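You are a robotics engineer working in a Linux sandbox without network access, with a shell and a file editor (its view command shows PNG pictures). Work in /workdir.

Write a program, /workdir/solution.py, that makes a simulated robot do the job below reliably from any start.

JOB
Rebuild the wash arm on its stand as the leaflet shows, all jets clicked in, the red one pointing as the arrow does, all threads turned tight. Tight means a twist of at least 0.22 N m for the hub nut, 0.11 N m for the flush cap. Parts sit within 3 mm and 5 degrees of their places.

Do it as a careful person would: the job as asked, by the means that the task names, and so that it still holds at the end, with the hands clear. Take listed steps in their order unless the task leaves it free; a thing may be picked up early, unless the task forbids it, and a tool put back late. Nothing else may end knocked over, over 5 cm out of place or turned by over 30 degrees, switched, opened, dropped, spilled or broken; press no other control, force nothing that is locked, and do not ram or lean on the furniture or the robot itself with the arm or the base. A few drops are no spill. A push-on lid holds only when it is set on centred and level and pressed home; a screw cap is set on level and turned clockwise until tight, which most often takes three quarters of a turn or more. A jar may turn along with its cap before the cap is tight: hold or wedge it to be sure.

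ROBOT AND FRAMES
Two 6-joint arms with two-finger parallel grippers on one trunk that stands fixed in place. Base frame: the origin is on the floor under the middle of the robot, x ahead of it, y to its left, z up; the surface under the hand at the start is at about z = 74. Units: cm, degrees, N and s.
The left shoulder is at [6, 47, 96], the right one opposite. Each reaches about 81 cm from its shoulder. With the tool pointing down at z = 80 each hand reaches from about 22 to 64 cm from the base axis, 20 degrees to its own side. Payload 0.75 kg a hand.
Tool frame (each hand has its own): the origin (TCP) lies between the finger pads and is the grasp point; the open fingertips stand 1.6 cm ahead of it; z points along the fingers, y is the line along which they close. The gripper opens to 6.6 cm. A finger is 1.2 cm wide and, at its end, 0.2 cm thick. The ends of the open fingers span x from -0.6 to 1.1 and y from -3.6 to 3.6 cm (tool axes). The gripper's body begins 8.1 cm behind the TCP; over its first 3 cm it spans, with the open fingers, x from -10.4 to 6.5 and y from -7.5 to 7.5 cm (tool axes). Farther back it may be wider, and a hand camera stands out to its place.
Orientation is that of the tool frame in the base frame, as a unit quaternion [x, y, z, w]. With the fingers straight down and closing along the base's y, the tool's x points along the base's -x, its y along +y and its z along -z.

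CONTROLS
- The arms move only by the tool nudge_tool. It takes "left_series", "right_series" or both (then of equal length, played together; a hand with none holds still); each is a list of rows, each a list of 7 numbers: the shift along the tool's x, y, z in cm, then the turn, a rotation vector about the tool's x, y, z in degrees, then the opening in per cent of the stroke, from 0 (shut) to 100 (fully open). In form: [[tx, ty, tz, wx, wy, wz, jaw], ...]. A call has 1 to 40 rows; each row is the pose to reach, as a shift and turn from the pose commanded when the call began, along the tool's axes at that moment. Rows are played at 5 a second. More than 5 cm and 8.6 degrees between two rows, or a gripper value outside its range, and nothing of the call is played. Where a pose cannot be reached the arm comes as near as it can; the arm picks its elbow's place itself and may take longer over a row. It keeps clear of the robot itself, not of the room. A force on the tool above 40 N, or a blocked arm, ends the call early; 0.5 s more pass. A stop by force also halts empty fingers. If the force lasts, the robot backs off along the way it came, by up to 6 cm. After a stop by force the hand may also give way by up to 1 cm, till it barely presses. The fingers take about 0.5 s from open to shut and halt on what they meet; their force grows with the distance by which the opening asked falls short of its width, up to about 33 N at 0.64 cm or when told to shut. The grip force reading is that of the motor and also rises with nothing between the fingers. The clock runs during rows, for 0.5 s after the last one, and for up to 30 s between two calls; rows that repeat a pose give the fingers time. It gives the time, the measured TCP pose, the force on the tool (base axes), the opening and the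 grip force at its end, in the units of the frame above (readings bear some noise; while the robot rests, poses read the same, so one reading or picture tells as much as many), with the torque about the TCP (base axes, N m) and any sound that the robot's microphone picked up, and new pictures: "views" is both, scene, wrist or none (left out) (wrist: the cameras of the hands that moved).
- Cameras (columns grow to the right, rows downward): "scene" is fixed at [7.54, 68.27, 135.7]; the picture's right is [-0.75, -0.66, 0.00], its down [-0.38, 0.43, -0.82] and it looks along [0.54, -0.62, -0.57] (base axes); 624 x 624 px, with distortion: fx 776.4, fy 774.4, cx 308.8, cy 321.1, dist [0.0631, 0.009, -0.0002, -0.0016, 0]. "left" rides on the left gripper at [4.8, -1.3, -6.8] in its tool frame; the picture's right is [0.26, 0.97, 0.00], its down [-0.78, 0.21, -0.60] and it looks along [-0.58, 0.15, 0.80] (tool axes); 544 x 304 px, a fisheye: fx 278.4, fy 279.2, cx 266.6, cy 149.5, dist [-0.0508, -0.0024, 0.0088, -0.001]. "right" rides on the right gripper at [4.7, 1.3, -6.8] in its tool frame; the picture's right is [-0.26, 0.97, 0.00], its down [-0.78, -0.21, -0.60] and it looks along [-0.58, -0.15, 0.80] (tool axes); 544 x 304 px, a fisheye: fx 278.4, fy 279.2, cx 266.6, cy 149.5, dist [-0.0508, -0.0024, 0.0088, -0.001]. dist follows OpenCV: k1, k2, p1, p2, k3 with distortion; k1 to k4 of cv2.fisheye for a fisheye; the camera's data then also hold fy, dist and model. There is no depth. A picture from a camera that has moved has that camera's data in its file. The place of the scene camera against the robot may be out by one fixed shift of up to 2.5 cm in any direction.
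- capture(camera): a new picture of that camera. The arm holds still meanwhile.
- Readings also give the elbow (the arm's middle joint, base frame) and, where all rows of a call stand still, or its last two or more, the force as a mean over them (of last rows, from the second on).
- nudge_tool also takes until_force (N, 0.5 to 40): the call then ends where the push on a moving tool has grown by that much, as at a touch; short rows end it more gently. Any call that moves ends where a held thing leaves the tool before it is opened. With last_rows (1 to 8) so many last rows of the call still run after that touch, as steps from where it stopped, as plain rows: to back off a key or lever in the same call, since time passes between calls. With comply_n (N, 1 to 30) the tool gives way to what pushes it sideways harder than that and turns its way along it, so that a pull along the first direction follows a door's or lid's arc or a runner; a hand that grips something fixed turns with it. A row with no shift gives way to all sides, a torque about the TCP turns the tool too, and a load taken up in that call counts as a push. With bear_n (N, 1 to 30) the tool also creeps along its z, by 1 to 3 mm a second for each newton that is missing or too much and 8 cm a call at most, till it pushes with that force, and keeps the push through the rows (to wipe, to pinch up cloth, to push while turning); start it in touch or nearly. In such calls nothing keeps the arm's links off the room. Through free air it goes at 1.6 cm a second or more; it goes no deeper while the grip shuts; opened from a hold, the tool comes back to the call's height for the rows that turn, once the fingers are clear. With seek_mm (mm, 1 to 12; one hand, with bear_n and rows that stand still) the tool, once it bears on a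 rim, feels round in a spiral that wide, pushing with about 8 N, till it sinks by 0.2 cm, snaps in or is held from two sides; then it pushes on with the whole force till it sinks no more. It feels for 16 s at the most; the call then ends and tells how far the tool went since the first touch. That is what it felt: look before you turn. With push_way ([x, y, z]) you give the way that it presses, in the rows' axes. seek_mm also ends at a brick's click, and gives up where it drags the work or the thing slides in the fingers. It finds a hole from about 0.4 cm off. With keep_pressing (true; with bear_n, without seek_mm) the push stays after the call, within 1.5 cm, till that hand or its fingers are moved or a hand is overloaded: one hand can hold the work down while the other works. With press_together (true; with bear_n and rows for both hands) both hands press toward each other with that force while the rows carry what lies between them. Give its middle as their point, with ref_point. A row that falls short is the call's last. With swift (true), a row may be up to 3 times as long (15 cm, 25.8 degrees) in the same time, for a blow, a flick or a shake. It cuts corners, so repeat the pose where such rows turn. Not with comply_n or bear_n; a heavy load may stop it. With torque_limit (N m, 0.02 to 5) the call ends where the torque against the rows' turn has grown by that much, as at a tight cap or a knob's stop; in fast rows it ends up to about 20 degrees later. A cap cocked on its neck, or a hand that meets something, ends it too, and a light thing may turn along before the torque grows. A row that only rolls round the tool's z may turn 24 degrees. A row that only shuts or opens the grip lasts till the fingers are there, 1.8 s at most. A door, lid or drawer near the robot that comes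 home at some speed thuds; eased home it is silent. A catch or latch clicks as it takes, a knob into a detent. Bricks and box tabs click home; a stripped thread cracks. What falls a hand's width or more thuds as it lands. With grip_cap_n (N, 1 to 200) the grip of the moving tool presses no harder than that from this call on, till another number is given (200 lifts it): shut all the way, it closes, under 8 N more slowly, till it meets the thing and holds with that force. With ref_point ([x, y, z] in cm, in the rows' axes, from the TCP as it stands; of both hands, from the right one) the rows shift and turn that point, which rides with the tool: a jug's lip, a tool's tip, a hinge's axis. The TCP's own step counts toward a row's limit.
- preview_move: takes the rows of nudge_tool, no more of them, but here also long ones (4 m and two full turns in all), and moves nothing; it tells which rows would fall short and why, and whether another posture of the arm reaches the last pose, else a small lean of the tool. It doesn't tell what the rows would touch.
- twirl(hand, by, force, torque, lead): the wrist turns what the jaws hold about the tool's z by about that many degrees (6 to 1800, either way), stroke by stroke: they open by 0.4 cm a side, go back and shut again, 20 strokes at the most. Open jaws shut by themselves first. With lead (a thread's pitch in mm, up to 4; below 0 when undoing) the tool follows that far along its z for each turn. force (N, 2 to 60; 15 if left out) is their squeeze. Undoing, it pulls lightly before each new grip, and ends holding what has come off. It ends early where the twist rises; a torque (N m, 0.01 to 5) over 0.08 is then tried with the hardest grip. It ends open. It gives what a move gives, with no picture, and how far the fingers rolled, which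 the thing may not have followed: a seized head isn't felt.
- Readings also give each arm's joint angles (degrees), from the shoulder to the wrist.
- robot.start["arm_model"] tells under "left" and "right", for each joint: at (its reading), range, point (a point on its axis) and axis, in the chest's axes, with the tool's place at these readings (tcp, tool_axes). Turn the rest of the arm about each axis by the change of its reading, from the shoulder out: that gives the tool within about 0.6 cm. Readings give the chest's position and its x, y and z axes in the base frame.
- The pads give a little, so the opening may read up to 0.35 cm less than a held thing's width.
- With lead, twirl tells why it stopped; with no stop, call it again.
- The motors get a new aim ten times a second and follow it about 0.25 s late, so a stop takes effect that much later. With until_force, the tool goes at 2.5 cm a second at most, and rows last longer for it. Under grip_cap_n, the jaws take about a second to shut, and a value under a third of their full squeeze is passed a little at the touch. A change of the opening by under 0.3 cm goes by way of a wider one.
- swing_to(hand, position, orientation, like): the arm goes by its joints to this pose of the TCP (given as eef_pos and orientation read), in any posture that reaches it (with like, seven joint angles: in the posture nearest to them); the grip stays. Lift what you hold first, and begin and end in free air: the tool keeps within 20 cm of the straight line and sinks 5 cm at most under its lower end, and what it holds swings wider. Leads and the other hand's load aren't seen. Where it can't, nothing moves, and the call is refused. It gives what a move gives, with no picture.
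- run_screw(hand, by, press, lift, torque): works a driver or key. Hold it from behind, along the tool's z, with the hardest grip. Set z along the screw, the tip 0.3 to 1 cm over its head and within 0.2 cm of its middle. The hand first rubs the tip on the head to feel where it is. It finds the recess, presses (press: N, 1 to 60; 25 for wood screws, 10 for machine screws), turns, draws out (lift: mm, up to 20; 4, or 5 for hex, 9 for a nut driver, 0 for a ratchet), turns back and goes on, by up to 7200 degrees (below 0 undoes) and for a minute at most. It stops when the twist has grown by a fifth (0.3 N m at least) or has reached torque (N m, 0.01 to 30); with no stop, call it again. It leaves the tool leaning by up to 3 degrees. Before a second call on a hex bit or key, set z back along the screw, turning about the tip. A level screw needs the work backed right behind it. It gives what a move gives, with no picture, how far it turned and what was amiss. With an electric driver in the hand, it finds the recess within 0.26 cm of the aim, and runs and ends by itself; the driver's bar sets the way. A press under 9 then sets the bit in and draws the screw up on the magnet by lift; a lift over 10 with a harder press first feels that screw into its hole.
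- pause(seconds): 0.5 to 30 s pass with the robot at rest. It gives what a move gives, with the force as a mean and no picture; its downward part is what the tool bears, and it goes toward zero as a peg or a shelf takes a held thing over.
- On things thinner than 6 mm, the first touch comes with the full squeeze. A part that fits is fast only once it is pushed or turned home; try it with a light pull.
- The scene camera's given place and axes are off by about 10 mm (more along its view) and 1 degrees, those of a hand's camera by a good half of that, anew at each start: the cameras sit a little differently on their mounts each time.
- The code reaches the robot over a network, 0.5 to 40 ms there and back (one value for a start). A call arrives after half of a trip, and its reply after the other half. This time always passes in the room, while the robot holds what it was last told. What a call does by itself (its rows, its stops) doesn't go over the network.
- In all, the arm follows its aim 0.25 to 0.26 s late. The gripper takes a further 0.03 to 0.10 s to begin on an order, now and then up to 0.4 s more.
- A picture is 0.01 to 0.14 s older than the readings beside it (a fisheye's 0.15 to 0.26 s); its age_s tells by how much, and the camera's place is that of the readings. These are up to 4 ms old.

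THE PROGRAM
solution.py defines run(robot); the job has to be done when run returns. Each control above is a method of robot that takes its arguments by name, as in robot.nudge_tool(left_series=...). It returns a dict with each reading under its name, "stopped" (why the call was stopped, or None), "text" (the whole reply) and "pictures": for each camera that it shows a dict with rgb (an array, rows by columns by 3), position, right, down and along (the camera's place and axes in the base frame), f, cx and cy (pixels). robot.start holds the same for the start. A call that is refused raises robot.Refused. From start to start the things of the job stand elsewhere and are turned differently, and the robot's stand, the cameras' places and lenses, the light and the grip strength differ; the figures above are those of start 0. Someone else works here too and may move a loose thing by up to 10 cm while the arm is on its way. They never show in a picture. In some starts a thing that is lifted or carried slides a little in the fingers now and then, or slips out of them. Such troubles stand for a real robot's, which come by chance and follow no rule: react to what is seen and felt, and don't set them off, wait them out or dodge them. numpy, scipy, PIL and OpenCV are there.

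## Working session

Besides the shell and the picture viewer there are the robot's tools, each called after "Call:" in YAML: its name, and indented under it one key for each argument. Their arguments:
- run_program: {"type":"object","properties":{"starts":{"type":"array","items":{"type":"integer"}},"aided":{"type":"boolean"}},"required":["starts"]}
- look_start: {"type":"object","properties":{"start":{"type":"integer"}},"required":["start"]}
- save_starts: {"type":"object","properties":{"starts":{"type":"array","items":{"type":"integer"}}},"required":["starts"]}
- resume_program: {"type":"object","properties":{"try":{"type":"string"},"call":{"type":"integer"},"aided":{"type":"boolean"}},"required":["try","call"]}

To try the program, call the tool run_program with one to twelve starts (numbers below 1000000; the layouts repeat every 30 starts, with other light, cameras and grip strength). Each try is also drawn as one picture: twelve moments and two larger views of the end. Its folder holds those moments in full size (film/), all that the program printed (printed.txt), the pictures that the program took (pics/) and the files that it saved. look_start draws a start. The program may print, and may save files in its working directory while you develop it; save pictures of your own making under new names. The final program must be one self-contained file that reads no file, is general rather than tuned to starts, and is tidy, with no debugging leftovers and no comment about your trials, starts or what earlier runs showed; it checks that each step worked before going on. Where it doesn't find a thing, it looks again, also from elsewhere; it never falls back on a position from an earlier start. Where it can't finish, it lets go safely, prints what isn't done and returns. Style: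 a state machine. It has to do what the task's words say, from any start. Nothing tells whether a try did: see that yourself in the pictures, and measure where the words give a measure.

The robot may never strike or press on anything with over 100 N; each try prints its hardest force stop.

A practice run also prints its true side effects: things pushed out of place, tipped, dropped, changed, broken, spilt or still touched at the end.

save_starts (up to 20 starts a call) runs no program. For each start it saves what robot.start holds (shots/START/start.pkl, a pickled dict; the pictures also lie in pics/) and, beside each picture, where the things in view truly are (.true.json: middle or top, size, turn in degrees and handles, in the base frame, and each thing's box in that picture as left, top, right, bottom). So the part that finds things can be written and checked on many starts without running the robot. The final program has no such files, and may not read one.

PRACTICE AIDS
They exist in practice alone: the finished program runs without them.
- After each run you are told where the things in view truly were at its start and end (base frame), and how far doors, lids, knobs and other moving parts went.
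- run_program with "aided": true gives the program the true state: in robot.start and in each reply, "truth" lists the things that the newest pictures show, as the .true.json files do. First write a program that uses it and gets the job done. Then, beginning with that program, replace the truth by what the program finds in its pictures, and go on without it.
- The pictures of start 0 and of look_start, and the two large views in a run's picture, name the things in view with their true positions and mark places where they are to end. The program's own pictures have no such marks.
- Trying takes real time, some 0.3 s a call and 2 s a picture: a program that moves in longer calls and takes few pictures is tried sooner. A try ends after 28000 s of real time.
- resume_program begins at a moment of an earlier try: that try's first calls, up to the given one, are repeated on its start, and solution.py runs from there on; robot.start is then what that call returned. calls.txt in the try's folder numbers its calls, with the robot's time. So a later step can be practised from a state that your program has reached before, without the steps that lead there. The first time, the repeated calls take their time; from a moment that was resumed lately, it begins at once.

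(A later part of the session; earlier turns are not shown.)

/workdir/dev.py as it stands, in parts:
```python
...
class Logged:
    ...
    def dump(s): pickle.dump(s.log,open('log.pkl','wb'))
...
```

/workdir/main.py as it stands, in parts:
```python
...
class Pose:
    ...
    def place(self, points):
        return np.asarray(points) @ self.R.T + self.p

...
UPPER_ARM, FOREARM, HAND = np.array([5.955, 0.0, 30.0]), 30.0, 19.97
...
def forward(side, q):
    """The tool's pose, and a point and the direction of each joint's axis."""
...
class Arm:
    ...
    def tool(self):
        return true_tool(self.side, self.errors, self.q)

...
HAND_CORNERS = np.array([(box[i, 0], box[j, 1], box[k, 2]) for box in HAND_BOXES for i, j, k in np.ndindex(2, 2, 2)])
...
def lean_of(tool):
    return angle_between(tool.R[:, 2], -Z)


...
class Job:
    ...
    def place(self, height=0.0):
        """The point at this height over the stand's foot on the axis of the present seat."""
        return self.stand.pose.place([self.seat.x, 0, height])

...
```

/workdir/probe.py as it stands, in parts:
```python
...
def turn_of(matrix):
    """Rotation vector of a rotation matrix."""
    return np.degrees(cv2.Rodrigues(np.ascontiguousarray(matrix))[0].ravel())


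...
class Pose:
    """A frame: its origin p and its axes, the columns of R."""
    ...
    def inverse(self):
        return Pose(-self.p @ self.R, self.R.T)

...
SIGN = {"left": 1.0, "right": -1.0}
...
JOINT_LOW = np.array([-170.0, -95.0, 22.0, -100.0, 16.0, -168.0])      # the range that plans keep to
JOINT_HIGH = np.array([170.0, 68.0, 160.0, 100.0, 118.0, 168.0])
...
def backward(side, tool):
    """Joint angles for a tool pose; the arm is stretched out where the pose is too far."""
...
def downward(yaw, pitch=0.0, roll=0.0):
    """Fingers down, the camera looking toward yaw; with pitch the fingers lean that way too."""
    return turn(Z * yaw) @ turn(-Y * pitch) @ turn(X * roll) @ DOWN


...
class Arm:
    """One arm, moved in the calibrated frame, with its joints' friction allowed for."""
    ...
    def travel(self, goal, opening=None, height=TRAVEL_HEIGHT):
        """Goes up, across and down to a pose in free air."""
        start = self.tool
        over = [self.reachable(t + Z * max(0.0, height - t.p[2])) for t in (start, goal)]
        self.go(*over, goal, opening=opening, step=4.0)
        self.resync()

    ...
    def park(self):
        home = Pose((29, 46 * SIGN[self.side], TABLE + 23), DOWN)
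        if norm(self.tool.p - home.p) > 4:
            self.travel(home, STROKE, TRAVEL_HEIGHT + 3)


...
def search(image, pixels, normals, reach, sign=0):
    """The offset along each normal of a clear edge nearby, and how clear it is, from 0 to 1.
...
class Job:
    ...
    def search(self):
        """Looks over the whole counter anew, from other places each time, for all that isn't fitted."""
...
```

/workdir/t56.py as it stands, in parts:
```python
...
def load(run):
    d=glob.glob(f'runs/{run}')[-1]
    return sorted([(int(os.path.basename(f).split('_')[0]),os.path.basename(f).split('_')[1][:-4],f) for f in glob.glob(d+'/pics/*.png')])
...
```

```bash
cd /workdir; export OMP_NUM_THREADS=1 OPENBLAS_NUM_THREADS=1; cat > t72.py <<'E'
import json
from main import *
np.set_printoptions(precision=1,suppress=True,linewidth=200)
D=json.load(open('runs/045_start352/map.json'))
def ft(tool):
    corners,palm=tool.place(HAND_CORNERS),tool.place([-2,0,-8])
    return corners[:,0].min()-10, tool.place(-HAND*Z)[0]-17, math.hypot(max(0,palm[0]-9),max(0,palm[2]-81))-15.5
rows=[]
for q,row,why,cm,dg in D:
    if 'body' in why and row>6:
        q=np.array(q); q[0]-=min(dg,1.5)
        t,p,a=forward('right',q); rows.append((q[0],q,t.p,p[2],p[4],np.array(ft(t)),lean_of(t),t.R[:,0]))
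rows.sort(key=lambda r:-r[5].min())
if __name__=='__main__':
    for r in rows[::2]: print('q',r[1],'tcp',r[2],'elb',r[3],'wr',r[4],'ft',r[5],'lean %.0f'%r[6],'x',r[7])
    print([ (np.round(q).tolist(),row) for q,row,why,cm,dg in D if 'body' in why and row<=6][:10])
    print([ (np.round(q).tolist(),np.round(ft(forward('right',np.array(q))[0]),1).tolist()) for q,row,why,cm,dg in D if why=='free'][:10])
E
python3 t72.py
```

```text
q [ 54.5  23.  133.1 -85.6  22.  -52.2] tcp [ 33.2 -21.8  76.7] elb [ 16.  -33.  121.3] wr [ 23.1 -23.1  93.8] ft [3.2 6.1 3. ] lean 31 x [0.9 0.1 0.5]
q [ 70.   48.2  78.4 -38.1  41.7 -98.6] tcp [32.9  3.  76.3] elb [ 15.  -22.2 111.5] wr [23.2  0.4 93.6] ft [2.6 6.2 2.9] lean 30 x [0.8 0.2 0.5]
q [62.5 54.9 60.1 19.9 97.  30.6] tcp [20.8 -3.9 79.9] elb [ 18.9 -22.2 108.4] wr [31.5  1.9 95.7] ft [ 7.  14.5  2.4] lean 37 x [-0.7 -0.4  0.6]
q [65.  30.9 92.2 11.2 70.5 34.3] tcp [20.1 -8.1 83.2] elb [ 14.7 -28.4 118.7] wr [ 25.3  -5.6 102.4] ft [3.3 8.3 2.1] lean 17 x [-0.9 -0.4  0.3]
q [62.5 35.6 89.5  7.  84.  11.6] tcp [ 21.  -12.9  82.3] elb [ 16.3 -27.2 116.9] wr [27.6 -5.5 99.7] ft [ 4.4 10.6  1.9] lean 30 x [-0.6 -0.6  0.5]
q [ 56.5  27.5 112.8  32.3  37.8  82.4] tcp [22.9 -9.7 78. ] elb [ 16.6 -31.  119.9] wr [ 27.1 -15.1  96.8] ft [ 4.9 10.1  1.7] lean 20 x [-0.6  0.7  0.3]
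q [74.5 57.  40.8  0.  82.2 25.2] tcp [21.5  9.  83.3] elb [ 13.6 -19.6 107.4] wr [ 21.5   9.  103.3] ft [1.6 4.5 1.8] lean 0 x [-0.7 -0.8 -0. ]
q [ 70.   38.9  80.    0.   61.1 133.8] tcp [23.  -0.3 81.2] elb [ 14.  -24.9 115.6] wr [ 23.   -0.3 101.1] ft [3.4 6.  1.5] lean 0 x [-0.4  0.9 -0. ]
q [ 70.   52.6  53.9   1.4 102.4   2.8] tcp [21.5 -3.1 83.5] elb [ 15.4 -21.2 109.5] wr [ 25.2   5.8 100.9] ft [3.9 8.2 1.4] lean 29 x [-0.3 -0.8  0.5]
q [ 70.   28.   92.7   4.8  51.6 -28.8] tcp [21.1 -1.6 84.6] elb [ 12.6 -28.8 119.7] wr [ 21.4  -4.6 104.3] ft [2.7 4.4 1.4] lean 9 x [ 0.1 -1.  -0.1]
q [65.5 30.7 93.  18.4 64.4 58.8] tcp [18.7 -5.4 83.1] elb [ 14.5 -28.4 118.8] wr [ 24.8  -5.7 102.1] ft [3.3 7.8 1.3] lean 18 x [-1.   0.   0.3]
q [70.  34.6 86.6  0.  58.9  7.3] tcp [22.3 -2.3 81.8] elb [ 13.5 -26.4 117.3] wr [ 22.3  -2.3 101.8] ft [2.6 5.3 1.2] lean 0 x [-0.5 -0.9  0. ]
q [65.5 54.7 65.4 31.1 55.6 90.7] tcp [21.7  8.  75.6] elb [ 17.6 -21.6 108.5] wr [28.3  2.  93.4] ft [ 5.1 11.3  1.2] lean 27 x [-0.7  0.6  0.4]
q [ 63.5  22.2 112.6   0.   45.2 126.1] tcp [ 23.  -12.9  80.4] elb [ 13.5 -31.9 121.5] wr [ 23.  -12.9 100.4] ft [3.4 6.  1.2] lean 0 x [-0.5  0.9 -0. ]
q [69.5 60.2 46.5  6.3 89.  21.2] tcp [22.3  2.8 78. ] elb [ 16.2 -19.8 105.8] wr [26.2  7.1 97.1] ft [4.1 9.2 1.2] lean 17 x [-0.6 -0.7  0.3]
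q [ 63.5  20.7 114.4   0.   44.9 120.7] tcp [ 22.7 -13.6  80.7] elb [ 13.2 -32.5 122. ] wr [ 22.7 -13.6 100.7] ft [2.8 5.7 1.2] lean 0 x [-0.5  0.8 -0. ]
q [ 61.   25.6 112.1   9.   37.8 124.1] tcp [ 23.8 -10.9  78.5] elb [ 14.9 -31.  120.5] wr [ 24.7 -13.3  98.3] ft [4.9 7.7 1.2] lean 7 x [-0.3  0.9  0.1]
q [ 64.   18.2 116.1   0.   45.8   8.9] tcp [ 22.  -14.2  81.8] elb [ 12.6 -33.5 122.7] wr [ 22.  -14.2 101.7] ft [2.1 5.  1.1] lean 0 x [-0.6 -0.8 -0. ]
q [ 64.   16.5 116.6   0.   46.9 132.5] tcp [ 21.8 -14.5  82.6] elb [ 12.2 -34.2 123.1] wr [ 21.8 -14.5 102.6] ft [2.5 4.8 1.1] lean 0 x [-0.4  0.9  0. ]
q [ 68.   27.3  98.7   0.   53.9 141.4] tcp [22.2 -6.8 82.3] elb [ 13.1 -29.3 119.9] wr [ 22.2  -6.8 102.2] ft [3.2 5.2 1.1] lean 0 x [-0.3  1.  -0. ]
q [ 67.   41.8  87.3   0.   50.9 134.4] tcp [24.6 -3.1 75.5] elb [ 15.5 -24.5 114.4] wr [24.6 -3.1 95.5] ft [5.2 7.6 1.1] lean 0 x [-0.4  0.9  0. ]
q [ 57.5  30.9 103.7  22.   66.2  35.3] tcp [ 19.4 -13.2  79.9] elb [ 17.  -29.7 118.7] wr [ 28.5 -11.7  97.6] ft [ 5.2 11.5  1.1] lean 27 x [-0.9 -0.1  0.5]
q [ 63.5  32.5 107.3   0.   40.3  13.3] tcp [ 24.1 -10.7  75.2] elb [ 15.4 -28.1 118.1] wr [ 24.1 -10.7  95.2] ft [4.2 7.1 1. ] lean 0 x [-0.6 -0.8 -0. ]
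q [ 69.5  30.3 100.6  -5.8  34.4  16.9] tcp [23.9 -2.4 80. ] elb [ 13.1 -28.  118.9] wr [21.  -6.8 99.3] ft [1.3 4.  1. ] lean 15 x [-0.5 -0.8 -0.3]
q [ 72.5  35.2  82.7   0.   62.2 108.3] tcp [20.6 -0.6 83.1] elb [ 12.7 -25.9 117.1] wr [ 20.6  -0.6 103.1] ft [1.  3.6 1.2] lean 0 x [-0.8  0.6  0. ]
q [ 73.   44.   70.1  -2.3  66.8 114. ] tcp [22.   2.7 81.2] elb [ 13.3 -23.  113.4] wr [ 21.4   3.2 101.1] ft [1.6 4.4 1. ] lean 2 x [-0.8  0.6 -0. ]
q [71.  32.6 89.6  0.  57.8 31. ] tcp [21.2 -3.  82.1] elb [ 12.9 -27.  118.1] wr [ 21.2  -3.  102.1] ft [1.4 4.2 0.9] lean 0 x [-0.8 -0.6  0. ]
q [ 71.5  41.1  72.1   8.   55.3 -33.4] tcp [21.5  6.6 83.4] elb [ 13.7 -24.  114.7] wr [ 22.4   2.1 102.8] ft [2.6 5.4 0.9] lean 13 x [ 0.2 -1.  -0.2]
q [ 73.   39.8  76.1   0.   64.1 100.5] tcp [20.8  1.5 82.2] elb [ 12.9 -24.3 115.3] wr [ 20.8   1.5 102.2] ft [1.6 3.8 0.9] lean 0 x [-0.9  0.5  0. ]
q [ 61.   30.6 110.2   0.   39.1 -25.1] tcp [ 25.1 -12.6  75.5] elb [ 15.9 -29.2 118.8] wr [ 25.1 -12.6  95.5] ft [7.1 8.1 0.9] lean 0 x [-0.1 -1.   0. ]
q [ 73.   47.9  64.1  -9.1  91.7 159.9] tcp [22.5 -3.8 82.4] elb [ 13.7 -21.9 111.7] wr [ 21.8   4.7 100.4] ft [3.9 4.8 0.9] lean 25 x [-0.1  0.9 -0.4]
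q [ 62.   27.5 114.2   0.   38.3 111. ] tcp [ 23.7 -13.7  76.4] elb [ 15.  -30.1 119.9] wr [ 23.7 -13.7  96.3] ft [3.8 6.7 0.9] lean 0 x [-0.7  0.8 -0. ]
q [60.5 55.5 71.2 29.2 85.6 35.7] tcp [18.7 -4.8 75.3] elb [ 19.8 -22.5 108.1] wr [31.7 -1.6 90.1] ft [ 6.7 14.7  0.8] lean 42 x [-0.7 -0.2  0.7]
q [73.  57.7 47.1  0.8 64.8 -4.3] tcp [23.6 11.6 79.7] elb [ 14.3 -19.7 107. ] wr [22.8  8.  99.4] ft [4.1 5.8 0.8] lean 10 x [-0.2 -1.  -0.2]
q [ 62.5  34.5 104.1  34.   23.4 -60.9] tcp [24.7 -1.5 76.8] elb [ 16.1 -27.6 117.3] wr [ 25.3 -10.   94.9] ft [6.8 8.3 0.7] lean 25 x [ 0.1 -0.9 -0.4]
q [72.5 42.8 69.   7.8 72.4 58.6] tcp [18.9  2.6 83.1] elb [ 13.4 -23.4 114. ] wr [ 21.8   3.2 102.8] ft [1.7 4.8 0.7] lean 8 x [-1.  -0.2  0.1]
q [70.  36.8 88.4  0.  54.8 97.1] tcp [22.2 -2.6 79.2] elb [ 13.8 -25.6 116.5] wr [22.2 -2.6 99.2] ft [3.  5.2 0.7] lean 0 x [-0.9  0.5  0. ]
q [68.5 32.2 97.9  0.  49.9 89. ] tcp [22.1 -6.1 78.9] elb [ 13.7 -27.4 118.2] wr [22.1 -6.1 98.9] ft [3.4 5.1 0.6] lean 0 x [-0.9  0.4  0. ]
q [ 74.   48.   56.9   0.   75.1 -30.6] tcp [21.2  6.1 84. ] elb [ 13.2 -21.7 111.6] wr [ 21.2   6.1 103.9] ft [1.4 4.2 0.6] lean 0 x [ 0.3 -1.   0. ]
q [ 66.5  24.7 110.    0.   45.3  92.1] tcp [ 21.7 -11.   79.7] elb [ 13.2 -30.5 120.8] wr [ 21.7 -11.   99.7] ft [2.6 4.7 0.4] lean 0 x [-0.9  0.4 -0. ]
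q [ 67.   33.4  94.9   0.   51.7 -21. ] tcp [23.6 -5.6 79.2] elb [ 14.4 -27.2 117.8] wr [23.6 -5.6 99.2] ft [5.9 6.6 0.4] lean 0 x [-0. -1. -0.]
q [74.5 63.9 34.8  0.  81.3 42.1] tcp [21.8 10.1 79.4] elb [ 13.9 -18.5 103.9] wr [21.8 10.1 99.3] ft [2.3 4.8 0.3] lean 0 x [-0.8 -0.5  0. ]
q [ 63.5  36.9 103.   31.6  20.3 126.3] tcp [24.9 -1.  75.3] elb [ 16.2 -26.6 116.4] wr [24.8 -9.3 93.4] ft [7.2 7.8 0.3] lean 25 x [0.  0.9 0.4]
q [71.5 52.6 66.3  0.  61.1 33.8] tcp [23.   3.9 75. ] elb [ 14.7 -21.  109.5] wr [23.   3.9 95. ] ft [3.3 6.  0.3] lean 0 x [-0.8 -0.6 -0. ]
q [ 62.5  23.5 113.    0.   43.6 159.1] tcp [ 23.6 -13.2  79.4] elb [ 14.  -31.6 121.1] wr [ 23.6 -13.2  99.4] ft [4.9 6.6 0.2] lean 0 x [ 0.1  1.  -0. ]
q [75.5 41.7 70.6  0.  67.7 82.7] tcp [19.1  3.5 83.1] elb [ 12.1 -23.4 114.4] wr [ 19.1   3.5 103.1] ft [0.8 2.1 0.2] lean 0 x [-1.   0.1  0. ]
q [ 68.5  39.1  86.8   0.   54.1 -12.4] tcp [23.5 -2.5 77.9] elb [ 14.6 -25.1 115.5] wr [23.5 -2.5 97.9] ft [5.1 6.5 0.2] lean 0 x [-0.2 -1.  -0. ]
q [ 79.   64.3  42.5 -31.1  75.7  99. ] tcp [26.9  8.3 77.7] elb [ 11.7 -17.9 103.6] wr [17.1 10.3 95. ] ft [0.1 0.1 0.9] lean 30 x [-0.8  0.2 -0.5]
q [ 67.   18.5 120.1 -11.9  29.4  34.7] tcp [ 23.2 -11.6  80.7] elb [ 11.9 -33.1 122.6] wr [ 19.7 -14.8 100.1] ft [-0.   2.7  0.8] lean 14 x [-0.7 -0.7 -0.2]
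q [71.  50.8 65.9  0.  63.3 -8.6] tcp [23.5  3.9 76.9] elb [ 14.8 -21.5 110.3] wr [23.5  3.9 96.9] ft [ 5.   6.5 -0.1] lean 0 x [-0.2 -1.   0. ]
q [ 71.   42.3  75.5   0.   62.2 -21. ] tcp [22.6  1.3 80.2] elb [ 14.  -23.7 114.2] wr [ 22.6   1.3 100.2] ft [ 4.8  5.6 -0.1] lean 0 x [ 0. -1.  0.]
q [ 74.5  41.7  84.5 -26.4  77.6 139.6] tcp [25.5 -9.1 80.1] elb [ 12.5 -23.5 114.4] wr [19.  -0.2 96.7] ft [-0.3  2.   0.9] lean 34 x [-0.5  0.7 -0.6]
q [74.5 53.3 56.6  0.  70.1 63.1] tcp [20.9  6.8 79. ] elb [ 13.4 -20.4 109.2] wr [20.9  6.8 99. ] ft [ 2.5  3.9 -0.4] lean 0 x [-1.  -0.2  0. ]
q [ 71.5  49.4  68.  -11.   86.3 -22.7] tcp [24.  -5.1 79.2] elb [ 14.5 -21.7 111. ] wr [22.9  3.5 97.2] ft [ 4.3  5.9 -0.5] lean 26 x [ 0.1 -0.9  0.4]
q [ 70.   34.4  87.1   0.   58.5 -51.6] tcp [22.2 -2.4 81.7] elb [ 13.5 -26.5 117.4] wr [ 22.2  -2.4 101.7] ft [ 0.4  5.2 -0.5] lean 0 x [ 0.5 -0.9  0. ]
q [ 70.   38.9  83.2  -6.   62.7 -45.4] tcp [23.9 -3.2 79.8] elb [ 14.  -24.9 115.6] wr [22.7 -1.1 99.7] ft [ 1.2  5.7 -0.5] lean 7 x [ 0.5 -0.9  0.1]
q [ 62.5  26.3 114.    0.   39.8 -30.9] tcp [ 23.5 -13.5  77.2] elb [ 14.6 -30.5 120.3] wr [ 23.5 -13.5  97.2] ft [ 5.4  6.5 -0.5] lean 0 x [ 0.1 -1.  -0. ]
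q [ 68.   39.   90.2   0.   50.9 -24.2] tcp [23.5 -3.6 76.7] elb [ 14.8 -25.2 115.6] wr [23.5 -3.6 96.7] ft [ 5.6  6.5 -0.6] lean 0 x [ 0. -1. -0.]
q [ 64.   29.4 108.4   0.   42.2 -33.6] tcp [ 23.6 -11.   77. ] elb [ 14.7 -29.1 119.2] wr [ 23.6 -11.   97. ] ft [ 4.8  6.6 -0.6] lean 0 x [ 0.1 -1.  -0. ]
q [ 64.   46.   80.9  35.6  46.1 -87.7] tcp [22.1  5.  76.9] elb [ 17.3 -23.9 112.6] wr [27.8 -2.3 94.5] ft [ 2.8 10.8 -0.7] lean 28 x [ 0.5 -0.7 -0.5]
q [73.  49.8 68.4  0.8 62.2 56.1] tcp [21.3  3.8 76.6] elb [ 13.8 -21.4 110.8] wr [21.6  3.9 96.6] ft [ 2.8  4.6 -0.8] lean 1 x [-1.  -0.3  0. ]
q [73.  38.  85.4  0.  56.7 68.7] tcp [20.1 -0.9 79.5] elb [ 12.8 -24.9 116. ] wr [20.1 -0.9 99.5] ft [ 2.   3.1 -0.9] lean 0 x [-1.  -0.1 -0. ]
q [ 62.   34.2 102.8  24.2  54.7  49.6] tcp [18.5 -9.2 77. ] elb [ 16.2 -27.8 117.5] wr [25.8 -9.7 95.5] ft [ 3.7  8.8 -1. ] lean 22 x [-0.9  0.1  0.4]
q [ 74.5  35.4  87.8 -15.8  68.2 132.6] tcp [22.6 -6.2 81.6] elb [ 11.9 -25.6 117. ] wr [ 18.7  -1.4 100.6] ft [-1.1  1.7  0.4] lean 18 x [-0.6  0.7 -0.3]
q [ 69.5  44.5  78.1   0.   57.4 -50.2] tcp [23.7  0.3 77.1] elb [ 14.9 -23.3 113.2] wr [23.7  0.3 97. ] ft [ 2.   6.7 -1.2] lean 0 x [ 0.5 -0.9  0. ]
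q [ 69.5  37.9  77.6  14.6  61.8 -82. ] tcp [19.8  2.7 83.6] elb [ 14.1 -25.3 116. ] wr [ 23.6   0.  103.1] ft [-1.2  6.6 -0.2] lean 13 x [ 0.8 -0.6 -0.2]
q [ 71.   50.7  66.6   0.   62.7 -41.1] tcp [23.5  3.7 76.7] elb [ 14.8 -21.5 110.4] wr [23.5  3.7 96.6] ft [ 2.6  6.5 -1.3] lean 0 x [ 0.4 -0.9  0. ]
q [ 71.5  54.2  59.    0.   66.8 -49.6] tcp [23.6  5.5 76.9] elb [ 14.8 -20.6 108.7] wr [23.6  5.5 96.9] ft [ 1.8  6.6 -1.4] lean 0 x [ 0.5 -0.9  0. ]
q [  72.5   38.1   76.8    0.    65.1 -132.2] tcp [21.2  1.1 83.3] elb [ 13.  -24.9 115.9] wr [ 21.2   1.1 103.3] ft [-1.4  4.2 -0.9] lean 0 x [ 0.9  0.4 -0. ]
q [ 68.5  24.  104.3   0.   51.7 -73.4] tcp [21.1 -8.7 82.4] elb [ 12.5 -30.6 121. ] wr [ 21.1  -8.7 102.4] ft [-1.7  4.1 -1.4] lean 0 x [ 0.8 -0.6 -0. ]
q [ 75.5  36.4  97.4 -29.6  58.1 125.8] tcp [24.5 -8.8 77.9] elb [ 11.7 -25.1 116.6] wr [17.1 -4.2 95.8] ft [-1.8  0.1 -0.6] lean 26 x [-0.8  0.5 -0.4]
q [ 62.   27.6 115.1   0.   37.2 -77.3] tcp [ 23.5 -14.   76. ] elb [ 15.  -30.1 119.8] wr [ 23.5 -14.   95.9] ft [ 0.8  6.5 -2.2] lean 0 x [ 0.8 -0.7  0. ]
q [ 68.5  28.3 108.5 -16.5  49.4 -57.3] tcp [ 24.1 -12.9  78.3] elb [ 13.1 -28.9 119.6] wr [20.7 -9.8 97.8] ft [-1.9  3.7 -2.4] lean 13 x [ 0.7 -0.7  0.2]
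q [  69.5   32.3   95.     0.    52.7 -134.1] tcp [21.7 -4.9 80. ] elb [ 13.4 -27.3 118.2] wr [ 21.7  -4.9 100. ] ft [-0.8  4.7 -2.5] lean 0 x [ 0.9  0.4 -0. ]
q [ 74.5  46.8  63.8   0.   69.4 -80.5] tcp [20.4  5.1 81.7] elb [ 12.9 -22.  112.2] wr [ 20.4   5.1 101.6] ft [-2.2  3.4 -2.6] lean 0 x [ 0.9 -0.4 -0. ]
q [ 76.   51.6  53.2   0.   75.3 -88.3] tcp [19.6  7.5 82.4] elb [ 12.6 -20.6 110. ] wr [ 19.6   7.5 102.3] ft [-2.4  2.6 -2.7] lean 0 x [ 1.  -0.3  0. ]
q [ 73.   16.6 115.  -13.1  37.   43. ] tcp [20.6 -8.7 83.8] elb [ 10.2 -33.4 123.1] wr [ 16.7 -11.9 103.2] ft [-2.9 -0.3  0.5] lean 14 x [-0.7 -0.6 -0.2]
q [ 69.5  22.5 109.    0.   48.5 -97.9] tcp [ 19.8 -10.1  81.6] elb [ 11.9 -31.1 121.4] wr [ 19.8 -10.1 101.6] ft [-2.   2.8 -3.1] lean 0 x [ 1.  -0.2  0. ]
q [ 72.5  39.3  82.4   0.   58.3 -93.7] tcp [20.8 -0.1 79.7] elb [ 13.1 -24.5 115.4] wr [20.8 -0.1 99.6] ft [-1.1  3.8 -3.6] lean 0 x [ 1.  -0.2  0. ]
q [ 80.5  32.4  98.  -32.1  49.1  99.4] tcp [21.4 -3.3 80.5] elb [  9.5 -26.2 118.1] wr [13.3 -3.6 98.7] ft [-3.  -3.7 -2.2] lean 24 x [-0.9 -0.  -0.4]
q [  71.    35.    93.6    0.    51.4 -117.9] tcp [20.8 -4.  78.5] elb [ 13.2 -26.1 117.2] wr [20.8 -4.  98.5] ft [-0.6  3.8 -4.2] lean 0 x [ 1.   0.2 -0. ]
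q [  68.5   21.9  114.9    0.    43.2 -112.8] tcp [ 19.7 -12.3  79.8] elb [ 12.1 -31.4 121.6] wr [ 19.7 -12.3  99.7] ft [-0.9  2.7 -4.5] lean 0 x [1. 0. 0.]
q [  74.    38.4   84.5    0.    57.1 -105.8] tcp [19.4 -0.4 79.5] elb [ 12.4 -24.6 115.8] wr [19.4 -0.4 99.5] ft [-1.1  2.4 -4.9] lean 0 x [ 1. -0. -0.]
q [  73.    16.4  120.9  -17.9   38.5 -102.8] tcp [ 20.3 -13.3  81.5] elb [ 10.2 -33.4 123.1] wr [ 16.1 -14.  101. ] ft [-5.2 -0.9 -4.5] lean 12 x [1.  0.2 0.2]
q [  71.5   39.1   92.2    0.    48.7 -117.9] tcp [20.6 -3.3 75.7] elb [ 13.5 -24.7 115.5] wr [20.6 -3.3 95.7] ft [-0.9  3.6 -5.5] lean 0 x [1.  0.2 0. ]
q [  76.    41.9   82.4  -10.1   53.3 -103.9] tcp [20.9  1.1 77.7] elb [ 11.9 -23.3 114.4] wr [17.9  0.8 97.5] ft [-3.1  0.9 -5.8] lean 9 x [1.  0.1 0.1]
q [  73.    40.3   87.6    0.    52.1 -106.1] tcp [19.9 -1.5 76.6] elb [ 13.  -24.1 115. ] wr [19.9 -1.5 96.6] ft [-0.6  2.9 -5.9] lean 0 x [ 1. -0. -0.]
q [ 84.5  36.6  89.1 -40.7  52.   98.8] tcp [21.   1.8 82.1] elb [  8.2 -24.4 116.5] wr [10.5 -0.2 99. ] ft [-6.3 -6.5 -2.5] lean 32 x [-0.8 -0.2 -0.5]
q [ 87.5  42.7  78.1 -40.4  72.  117.2] tcp [20.4  0.8 83.1] elb [  7.1 -22.3 114. ] wr [ 8.2  3.4 98.6] ft [-8.4 -8.8 -3. ] lean 39 x [-0.8  0.2 -0.6]
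[]
[([95.0, 43.0, 49.0, 1.0, 88.0, -81.0], [-19.8, -15.8, 4.2]), ([95.0, 18.0, 103.0, -31.0, 65.0, -69.0], [-16.9, -14.5, -1.0]), ([95.0, 0.0, 123.0, -17.0, 24.0, 25.0], [-14.8, -13.7, 4.2]), ([95.0, 40.0, 62.0, 3.0, 110.0, 5.0], [-16.2, -15.6, 1.2]), ([95.0, 43.0, 53.0, 0.0, 83.0, 42.0], [-18.7, -15.8, 1.8]), ([95.0, 18.0, 95.0, 0.0, 67.0, 38.0], [-17.5, -14.7, 2.4]), ([95.0, 14.0, 111.0, 2.0, 53.0, -38.0], [-20.1, -14.3, -2.1]), ([95.0, 29.0, 79.0, -5.0, 80.0, 152.0], [-18.0, -15.2, 2.3]), ([95.0, 25.0, 92.0, 0.0, 62.0, -24.0], [-19.5, -14.9, -1.8]), ([95.0, 50.0, 42.0, 0.0, 88.0, -13.0], [-19.3, -15.9, 1.4])]
```

```bash
cd /workdir; export OMP_NUM_THREADS=1 OPENBLAS_NUM_THREADS=1; cat > t73.py <<'E'
from t72 import *
from scipy.optimize import least_squares
T=[forward('right',r[1])[0] for r in rows]+[forward('right',np.array([67.8,45.6,86.2,-63,34.8,-80.3]))[0]]
P=np.array([t.p for t in T]); R=np.array([t.R for t in T])
F=[forward('right',np.r_[b,q[1:]])[0] for q,row,why,cm,dg in D if why=='free' for b in (80,95)]
FP=np.array([t.p for t in F]); FR=np.array([t.R for t in F])
def gap(v,P,R):
    S=v[2:].reshape(-1,4); c=P[:,None]+np.einsum('nij,kj->nki',R,S[:,:3])
    return (np.hypot(np.maximum(0,c[...,0]-v[0]),np.maximum(0,c[...,2]-v[1]))-S[:,3]).min(1)
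def res(v): return np.r_[gap(v,P,R),np.minimum(0,gap(v,FP,FR)),0.02*(v[:2]-[12,80])]
rng=np.random.default_rng(0)
print('old',np.percentile([min(ft(t)) for t in T],[0,10,50,90,100]))
for k in (1,2,3,4):
    best=None
    for n in range(40):
        v=np.r_[12,80,np.c_[rng.uniform(-8,5,k),rng.uniform(-3,3,k),rng.uniform(-14,0,k),rng.uniform(5,10,k)].ravel()]
        s=least_squares(res,v,loss='soft_l1',f_scale=0.5,max_nfev=60)
        if best is None or s.cost<best.cost: best=s
    g=gap(best.x,P,R); print(k,'cost %.1f'%best.cost,best.x[:2],best.x[2:].reshape(-1,4).round(1).tolist(),np.percentile(g,[0,10,50,90,100]),'352:',g[-1].round(1),'free min',gap(best.x,FP,FR).min().round(1))
E
timeout 300 python3 t73.py; grep -n "def plan_haul" -A28 main.py; grep -n "def stowing" -A25 main.py
```

```text
old [-8.8 -3.8  0.2  1.4  4.4]
1 cost 72.8 [17.1 83.7] [[-0.4, -0.2, -6.9, 6.8]] [-4.4 -2.3  0.   1.3  8.2] 352: 8.2 free min 1.1
2 cost 0.0 [24.3 88. ] [[1.5, 0.6, -2.9, 0.0], [-8.4, -5.2, -7.8, 0.0]] [-0. -0. -0. -0.  0.] 352: 0.0 free min -0.0
3 cost 0.0 [24.8 85.8] [[-1.2, -0.5, -1.0, 0.0], [-6.8, -2.4, -10.2, 0.0], [1.2, 0.2, -7.6, 0.0]] [-0. -0. -0. -0.  0.] 352: 0.0 free min 0.7
4 cost 0.0 [25.9 87.9] [[0.1, 5.9, -4.9, -0.0], [-3.5, 0.8, -11.9, 0.0], [-8.4, -3.9, -17.6, -0.0], [-2.9, -3.1, -2.9, 0.0]] [-0. -0. -0.  0.  0.] 352: 0.0 free min -0.0
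1727:def plan_haul(arms, grip_on, shift, others):
1728-    """A grasp by which a thing can be taken along the shift, or as much of it as can be; or None."""
1729-    points = cloud_of([thing for thing in others if abs(grip_on.pose.local(thing.middle)[1]) > 2])
1730-    for share in (1.0, 0.7, 0.4):
1731-        best = (RISKY, None)
1732-        for arm, size in itertools.product(arms, LEANS[LEANS <= 45]):
1733-            for grasp in itertools.islice(grasps(arm, grip_on, others, {size, -size}), 6):
1734-                if grasp.cost < best[0]:
1735-                    path = [grasp.tool + shift * t for t in np.linspace(0, share, 6)[1:]]
1736-                    cost = grasp.cost + max(strain(arm, tool, 3.5) + crowding(clearance(tool, 0, STROKE, points) - 0.5)
1737-                                            for tool in path)
1738-                    best = min(best, (cost, grasp), key=lambda option: option[0])
1739-        if best[1]:
1740-            return best[1], shift * share
1741-    return None, shift
1742-
1743-
1744-def in_the_way(things, ground):
1745-    return [thing for thing in things
1746-            if thing.kind in PARTS and np.hypot(*(ground - thing.middle)[:, :2].T).min() < 2.0 + thing.kind.radius]
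1747-
1748-
1749-# ---------------------------------------------------------------- the job
1750-
1751-# Poses of the left hand's survey, mirrored for the right: x, y, z, yaw, pitch, roll and the opening.
1752-# The last two, with the fingers half shut, serve the calibration.
1753-SURVEY = [(43, 10, 97, -145, -10, -5, STROKE), (50, 22, 92, -90, -15, 0, STROKE), (56, 29, 94, -65, -10, -5, STROKE),
1754-          (54, 23, 93, -60, -5, 0, STROKE), (30, 3, 94, -15, -15, 0, STROKE), (30, 32, 94, -15, -10, -5, STROKE),
1755-          (56, 37, 94, 25, 0, 0, STROKE), (57, 39, 95, 55, -10, 0, STROKE), (53, 35, 94, 70, -15, 0, STROKE),
1609:def stowing(arm, kind, held, spots, others):
1610-    """The best pose in which to leave a held part at one of the spots, with its cost."""
1611-    best, rank = (RISKY, None), 0.0
1612-    for spot in spots:
1613-        poses = resting(kind, held, spot)
1614-        lean = lean_of(poses[0] @ held.inverse())
1615-        if lean > 55 or rank > min(8, best[0] - 0.3 * lean):
1616-            break
1617-        if arm.distance(poses[0].p) < 59.5 + 20 * math.sin(math.radians(lean)):
1618-            cost, tool = set_down(arm, kind, held, poses, others, 3.5)
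1619-            if cost + rank + 0.3 * lean < best[0]:
1620-                best = cost + rank + 0.3 * lean, tool @ held
1621-            rank += 1.0 if len(spot) == 2 else 0.25 * (cost < RISKY)
1622-    return best
1623-
1624-
1625-def plan_rest(arms, thing, spots, others, most):
1626-    """A grasp by which a part can be left at one of the spots, or None."""
1627-    best, upright = (most, None), all(len(spot) == 2 for spot in spots)
1628-    sizes = LEANS[LEANS <= 50 + GRIPS[thing.kind].rights] if upright else LEANS[LEANS >= 40]
1629-    for arm, size, sign in itertools.product(arms, sizes, (1, -1)):
1630-        for grasp in itertools.islice(grasps(arm, thing, others, [sign * size], most=most), 2 if size or sign > 0 else 0):
1631-            if grasp.cost < best[0]:
1632-                cost, pose = stowing(arm, thing.kind, grasp.held, spots, others)
1633-                best = min(best, (grasp.cost + cost if pose else most, grasp), key=lambda option: option[0])
1634-    return best[1]
```

```bash
cd /workdir; export OMP_NUM_THREADS=1 OPENBLAS_NUM_THREADS=1; cat > t73.py <<'E'
from t72 import *
from scipy.optimize import least_squares
T=[forward('right',r[1])[0] for r in rows]+[forward('right',np.array([67.8,45.6,86.2,-63,34.8,-80.3]))[0]]
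P=np.array([t.p for t in T]); R=np.array([t.R for t in T])
F=[forward('right',np.r_[b,q[1:]])[0] for q,row,why,cm,dg in D if why=='free' for b in (80,95)]
FP=np.array([t.p for t in F]); FR=np.array([t.R for t in F])
def gap(v,P,R):
    S=v[2:].reshape(-1,4); c=P[:,None]+np.einsum('nij,kj->nki',R,S[:,:3])
    a,b=c[...,0]-v[0],c[...,2]-v[1]
    return (np.hypot(np.maximum(0,a),np.maximum(0,b))+np.minimum(0,np.maximum(a,b))-S[:,3]).min(1)
def res(v): return np.r_[gap(v,P,R),np.minimum(0,gap(v,FP,FR)),0.02*(v[:2]-[12,80])]
if __name__=='__main__':
  rng=np.random.default_rng(0)
  for k in (2,3,4,5):
    best=None
    for n in range(25):
        v=np.r_[12,80,np.c_[rng.uniform(-8,5,k),rng.uniform(-3,3,k),rng.uniform(-18,0,k),rng.uniform(5,10,k)].ravel()]
        s=least_squares(res,v,loss='soft_l1',f_scale=0.5,max_nfev=80,bounds=(np.r_[0,70,[-15,-9,-30,1]*k],np.r_[19,86,[10,9,3,20]*k]))
        if best is None or s.cost<best.cost: best=s
    g=gap(best.x,P,R); print(k,'cost %.1f'%best.cost,best.x[:2],best.x[2:].reshape(-1,4).round(1).tolist(),np.percentile(g,[0,10,50,90,100]),'352:',g[-1].round(1),'free min',gap(best.x,FP,FR).min().round(1))
  print([ (round(min(ft(t)),1),t.p.round(1).tolist(),t.R[:,0].round(1).tolist(),t.R[:,2].round(1).tolist()) for t in T if min(ft(t))>2])
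E
timeout 400 python3 t73.py
```

```text
2 cost 46.6 [19.  82.9] [[-1.6, 0.0, -12.2, 7.6], [0.4, 0.0, -2.5, 3.1]] [-3.2 -1.7  0.1  1.1  1.8] 352: 1.8 free min 1.6
3 cost 20.8 [13.1 81. ] [[-1.6, 4.7, -17.8, 14.7], [0.1, 3.7, -2.4, 6.9], [0.2, -3.8, -3.7, 7.5]] [-4.1 -0.6 -0.   0.7  2.4] 352: 0.9 free min -0.2
4 cost 15.6 [13.6 81. ] [[0.9, -3.0, -8.8, 8.5], [0.0, -3.4, -1.8, 6.4], [-9.6, -0.1, -10.8, 6.0], [0.1, 3.8, -2.6, 6.5]] [-1.6 -0.5 -0.   0.6  3.6] 352: 3.6 free min -0.2
5 cost 12.4 [13.7 81.2] [[-0.2, 4.2, -11.5, 9.3], [0.9, -3.2, -8.5, 8.1], [0.0, -3.4, -1.9, 6.2], [0.1, 3.8, -2.3, 6.2], [-9.5, -0.4, -10.9, 5.9]] [-1.5 -0.5 -0.   0.5  3.5] 352: 3.5 free min -0.1
[(3.0, [33.2, -21.8, 76.7], [0.9, 0.1, 0.5], [0.5, 0.1, -0.9]), (2.6, [20.4, 7.8, 82.3], [-0.7, 0.4, 0.6], [-0.5, 0.3, -0.8]), (np.float64(2.6), [32.9, 3.0, 76.3], [0.8, 0.2, 0.5], [0.5, 0.1, -0.9]), (2.5, [19.6, 4.3, 82.8], [-0.8, 0.2, 0.5], [-0.5, 0.1, -0.8]), (2.4, [20.8, -3.9, 79.9], [-0.7, -0.4, 0.6], [-0.5, -0.3, -0.8]), (2.2, [30.1, -8.1, 75.3], [1.0, -0.0, 0.2], [0.2, -0.0, -1.0]), (2.1, [20.1, -8.1, 83.2], [-0.9, -0.4, 0.3], [-0.3, -0.1, -1.0]), (np.float64(2.0), [33.5, 0.9, 75.8], [0.7, 0.1, 0.7], [0.7, 0.0, -0.8]), (np.float64(4.4), [36.8, 1.7, 78.0], [0.7, 0.2, 0.7], [0.6, 0.2, -0.7])]
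```

```bash
cd /workdir; cp main.py probe.py; cat >> probe.py <<'E'


def run(robot):
    import re, json
    arms, out = [Arm(robot, "left"), Arm(robot, "right")], []
    rng = np.random.default_rng(2)
    for arm, other in (arms, arms[::-1]):
        other.park()
        s, side = SIGN[arm.side], arm.side
        arm.travel(Pose((45, 25 * s, 92), downward(-25 * s)))
        here, n = forward(side, arm.command)[0], 0
        while n < 170:
            x, y, z = 30, rng.uniform(-15, 25) * s, rng.choice([rng.uniform(74.8, 78), rng.uniform(75, 85)])
            R = downward(rng.uniform(-180, 180), rng.choice([-1, 1]) * rng.uniform(10, 52), rng.choice([0, rng.uniform(-15, 15)]))
            if R[0, 2] < -0.1:
                continue
            poses = [Pose((x, y, z), R) for x in np.arange(44, 17.5, -0.8)]
            Q = np.array([backward(side, t) for t in poses])
            ok = ~((Q < JOINT_LOW + 1).any(1) | (Q > JOINT_HIGH - 1).any(1))
            if not ok[6:28].all():
                continue
            Q = Q[ok]
            if abs(np.diff(Q, axis=0)).max() > 15:
                continue
            path = list(np.linspace(arm.command, Q[0], 6)[1:]) + list(Q[1:])
            rows = [[round(float(v), 3) for v in (*t.p, *turn_of(t.R), 30)] for t in (here.inverse() @ forward(side, p)[0] for p in path)]
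            try:
                text = robot.preview_move(**{side + "_series": rows})["text"]
            except robot.Refused as e:
                continue
            n += 1
            m = re.search(r"\(row (\d+): ([^;]*); short by ([\d.]+) cm and ([\d.]+)", text)
            out.append((side, list(path[int(m[1]) - 1]), int(m[1]), m[2], float(m[3]), float(m[4])) if m else (side, list(path[-1]), 0, "free", 0, 0))
    json.dump(out, open("map.json", "w"))
    print(Counter(o[3] for o in out))
E
cp probe.py solution.py
```

```text
(no output)
```

Call:
resume_program:
  try: "043_start352"
  call: 1

```text
start 352: the program ran to its end; ended at 17 s after 343 calls; force stops 0; side effects: none; picture: runs/046_start352/film.png
truly, at the start (base frame, cm): service stand middle [55.3, -9.1, 78.7], turned 43.0 degrees; bearing bush middle [67.0, 27.8, 76.3], turned -146.0 degrees; wash arm middle [64.7, 16.8, 77.1], turned -3.0 degrees; thrust washer middle [41.8, 28.6, 75.2], turned -32.0 degrees; hub nut middle [65.3, 33.6, 75.6], turned -71.0 degrees; flush cap middle [71.6, -38.3, 75.1], turned -122.0 degrees; flush cap middle [30.9, -24.1, 75.1], turned 43.0 degrees; spray jet middle [53.7, -43.8, 76.2], turned -55.0 degrees; spray jet middle [48.2, -46.2, 75.4], turned -60.0 degrees; spray jet middle [41.3, -23.6, 75.4], turned -65.0 degrees; spray jet middle [39.8, -27.6, 75.4], turned -120.0 degrees; spray jet middle [41.1, -18.6, 75.4], turned 70.0 degrees; drive jet middle [44.8, -21.4, 74.7], turned 46.0 degrees; jet board middle [52.0, -36.0, 74.9], turned -90.0 degrees; arm board middle [57.5, 23.5, 74.7], turned -88.0 degrees
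truly, at the end (base frame, cm): service stand middle [55.3, -9.1, 78.7], turned 43.0 degrees; bearing bush middle [67.0, 27.8, 76.3], turned -146.0 degrees; wash arm middle [64.7, 16.8, 77.1], turned -3.0 degrees; thrust washer middle [41.8, 28.6, 75.2], turned -32.0 degrees; hub nut middle [65.3, 33.6, 75.6], turned -71.0 degrees; flush cap middle [71.6, -38.3, 75.1], turned -122.0 degrees; flush cap middle [30.9, -24.1, 75.1], turned 43.0 degrees; spray jet middle [53.7, -43.8, 76.2], turned -55.0 degrees; spray jet middle [48.2, -46.2, 75.4], turned -60.0 degrees; spray jet middle [41.3, -23.6, 75.4], turned -65.0 degrees; spray jet middle [39.8, -27.6, 75.4], turned -120.0 degrees; spray jet middle [41.1, -18.6, 75.4], turned 70.0 degrees; drive jet middle [44.8, -21.4, 74.7], turned 46.0 degrees; jet board middle [52.0, -36.0, 74.9], turned -90.0 degrees; wash arm leaflet middle [80.2, -12.4, 87.3], turned -91.0 degrees; arm board middle [57.5, 23.5, 74.7], turned -88.0 degrees
Counter({"the arm would meet the robot's body": 313, 'joint 6 at its end (1 is at the shoulder)': 13, 'joint 2 at its end (1 is at the shoulder)': 9, 'free': 5})
```

```bash
cd /workdir; cp old043.py solution.py; export OMP_NUM_THREADS=1 OPENBLAS_NUM_THREADS=1; cat > t74.py <<'E'
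from t73 import *
E2=json.load(open('runs/046_start352/map.json'))
N=[(side,forward(side,np.array(q))[0]+X*min(cm,0.8)) for side,q,row,why,cm,dg in E2 if 'body' in why and row>5]
TT=T+[t for s,t in N]; SS=np.array(['right']*len(T)+[s for s,t in N])
PP=np.array([t.p for t in TT]); RR=np.array([t.R for t in TT]); OLD=np.array([min(ft(t)) for t in TT])
FF=F+[forward(side,np.array(q))[0] for side,q,row,why,cm,dg in E2 if why=='free']
FP2=np.array([t.p for t in FF]); FR2=np.array([t.R for t in FF])
if __name__=='__main__':
  for s in SIGN: print(s,(SS==s).sum(),np.percentile(OLD[SS==s],[0,10,50,90,97,100]))
  for k in np.argsort(-OLD)[:14]:
    t=TT[k]; print(SS[k],'%.1f'%OLD[k],t.p,'x',t.R[:,0],'z',t.R[:,2],'wr',t.place(-HAND*Z))
  def sym(v):
    S=v[2:].reshape(-1,4); return np.r_[v[:2],np.r_[S,S*[1,-1,1,1]].ravel()]
  def res2(v):
    g=gap(sym(v),PP,RR); return np.r_[np.where(g>0,1.5*g,g),np.minimum(0,gap(sym(v),FP2,FR2)),0.02*(v[:2]-[12,80])]
  rng=np.random.default_rng(0)
  for k in (2,3,4):
    best=None
    for n in range(20):
        v=np.r_[12,80,np.c_[rng.uniform(-10,5,k),rng.uniform(0,4,k),rng.uniform(-22,0,k),rng.uniform(5,10,k)].ravel()]
        s=least_squares(res2,v,loss='soft_l1',f_scale=1.0,max_nfev=80,bounds=(np.r_[0,70,[-18,-9,-30,1]*k],np.r_[19,86,[10,9,3,20]*k]))
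        if best is None or s.cost<best.cost: best=s
    g=gap(sym(best.x),PP,RR); print(k,'cost %.1f'%best.cost,best.x[:2],best.x[2:].reshape(-1,4).round(1).tolist(),np.percentile(g,[0,3,10,50,90,97,100]),'352:',g[len(T)-1].round(1))
E
timeout 300 python3 t74.py
```

```text
left 156 [-11.6  -4.4   0.4   1.6   2.5   3.1]
right 335 [-14.1  -4.2   0.2   1.4   2.3   4.4]
right 4.4 [36.8  1.7 78. ] x [0.7 0.2 0.7] z [ 0.6  0.2 -0.7] wr [24.1 -2.6 92.7]
right 3.2 [ 32.5 -16.   75.9] x [ 0.9 -0.2  0.4] z [ 0.4 -0.1 -0.9] wr [ 24.8 -14.4  94.3]
left 3.1 [31.9 23.2 75.7] x [ 1.  -0.1  0.3] z [ 0.3  0.1 -0.9] wr [25.8 20.4 94.5]
right 3.0 [32.5 -8.9 75.5] x [0.9 0.2 0.4] z [ 0.4  0.1 -0.9] wr [ 24.5 -10.5  93.7]
right 3.0 [ 33.2 -21.8  76.7] x [0.9 0.1 0.5] z [ 0.5  0.1 -0.9] wr [ 23.1 -23.1  93.8]
left 3.0 [32.6 -1.3 76.7] x [0.8 0.3 0.4] z [ 0.4  0.2 -0.9] wr [24.3 -4.4 94.7]
left 3.0 [33.5  7.3 76.2] x [ 0.8 -0.   0.6] z [ 0.5 -0.1 -0.8] wr [22.6  9.4 92.7]
right 2.9 [31.8 -0.4 76.2] x [ 0.9 -0.4  0.4] z [ 0.4 -0.1 -0.9] wr [24.8  2.5 94.6]
left 2.7 [33.6 11.6 76.5] x [ 0.8 -0.1  0.6] z [ 0.6 -0.1 -0.8] wr [22.5 13.6 93. ]
left 2.7 [33.6  4.3 79.7] x [0.8 0.1 0.6] z [ 0.6 -0.1 -0.8] wr [20.6  5.6 94.9]
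right 2.6 [20.4  7.8 82.3] x [-0.7  0.4  0.6] z [-0.5  0.3 -0.8] wr [31.1  1.2 97.8]
right 2.6 [32.9  3.  76.3] x [0.8 0.2 0.5] z [ 0.5  0.1 -0.9] wr [23.2  0.4 93.6]
right 2.5 [30.7  1.3 75.3] x [ 1.  -0.1  0.2] z [ 0.2 -0.2 -1. ] wr [26.3  4.4 94.5]
right 2.5 [19.6  4.3 82.8] x [-0.8  0.2  0.5] z [-0.5  0.1 -0.8] wr [29.9  2.  99.7]
2 cost 190.8 [10.8 79.5] [[-12.7, -2.7, -11.3, 5.8], [0.3, 2.3, -6.5, 12.3]] [-3.3 -2.  -1.3 -0.1  0.8  1.7  3.6] 352: 3.3
3 cost 81.1 [14.3 80.6] [[0.1, 3.6, -1.5, 5.8], [-10.6, 1.7, -10.7, 4.4], [0.4, 2.6, -8.6, 8.6]] [-2.1 -1.3 -0.8 -0.1  0.4  0.8  3.4] 352: 3.4
4 cost 68.1 [14.5 80.8] [[0.5, 2.9, -8.0, 7.9], [0.1, 3.6, -1.5, 5.5], [-10.5, 1.6, -10.7, 4.2], [5.8, -2.3, -15.0, 1.8]] [-1.6 -1.1 -0.7 -0.1  0.4  0.8  3.4] 352: 3.4
```

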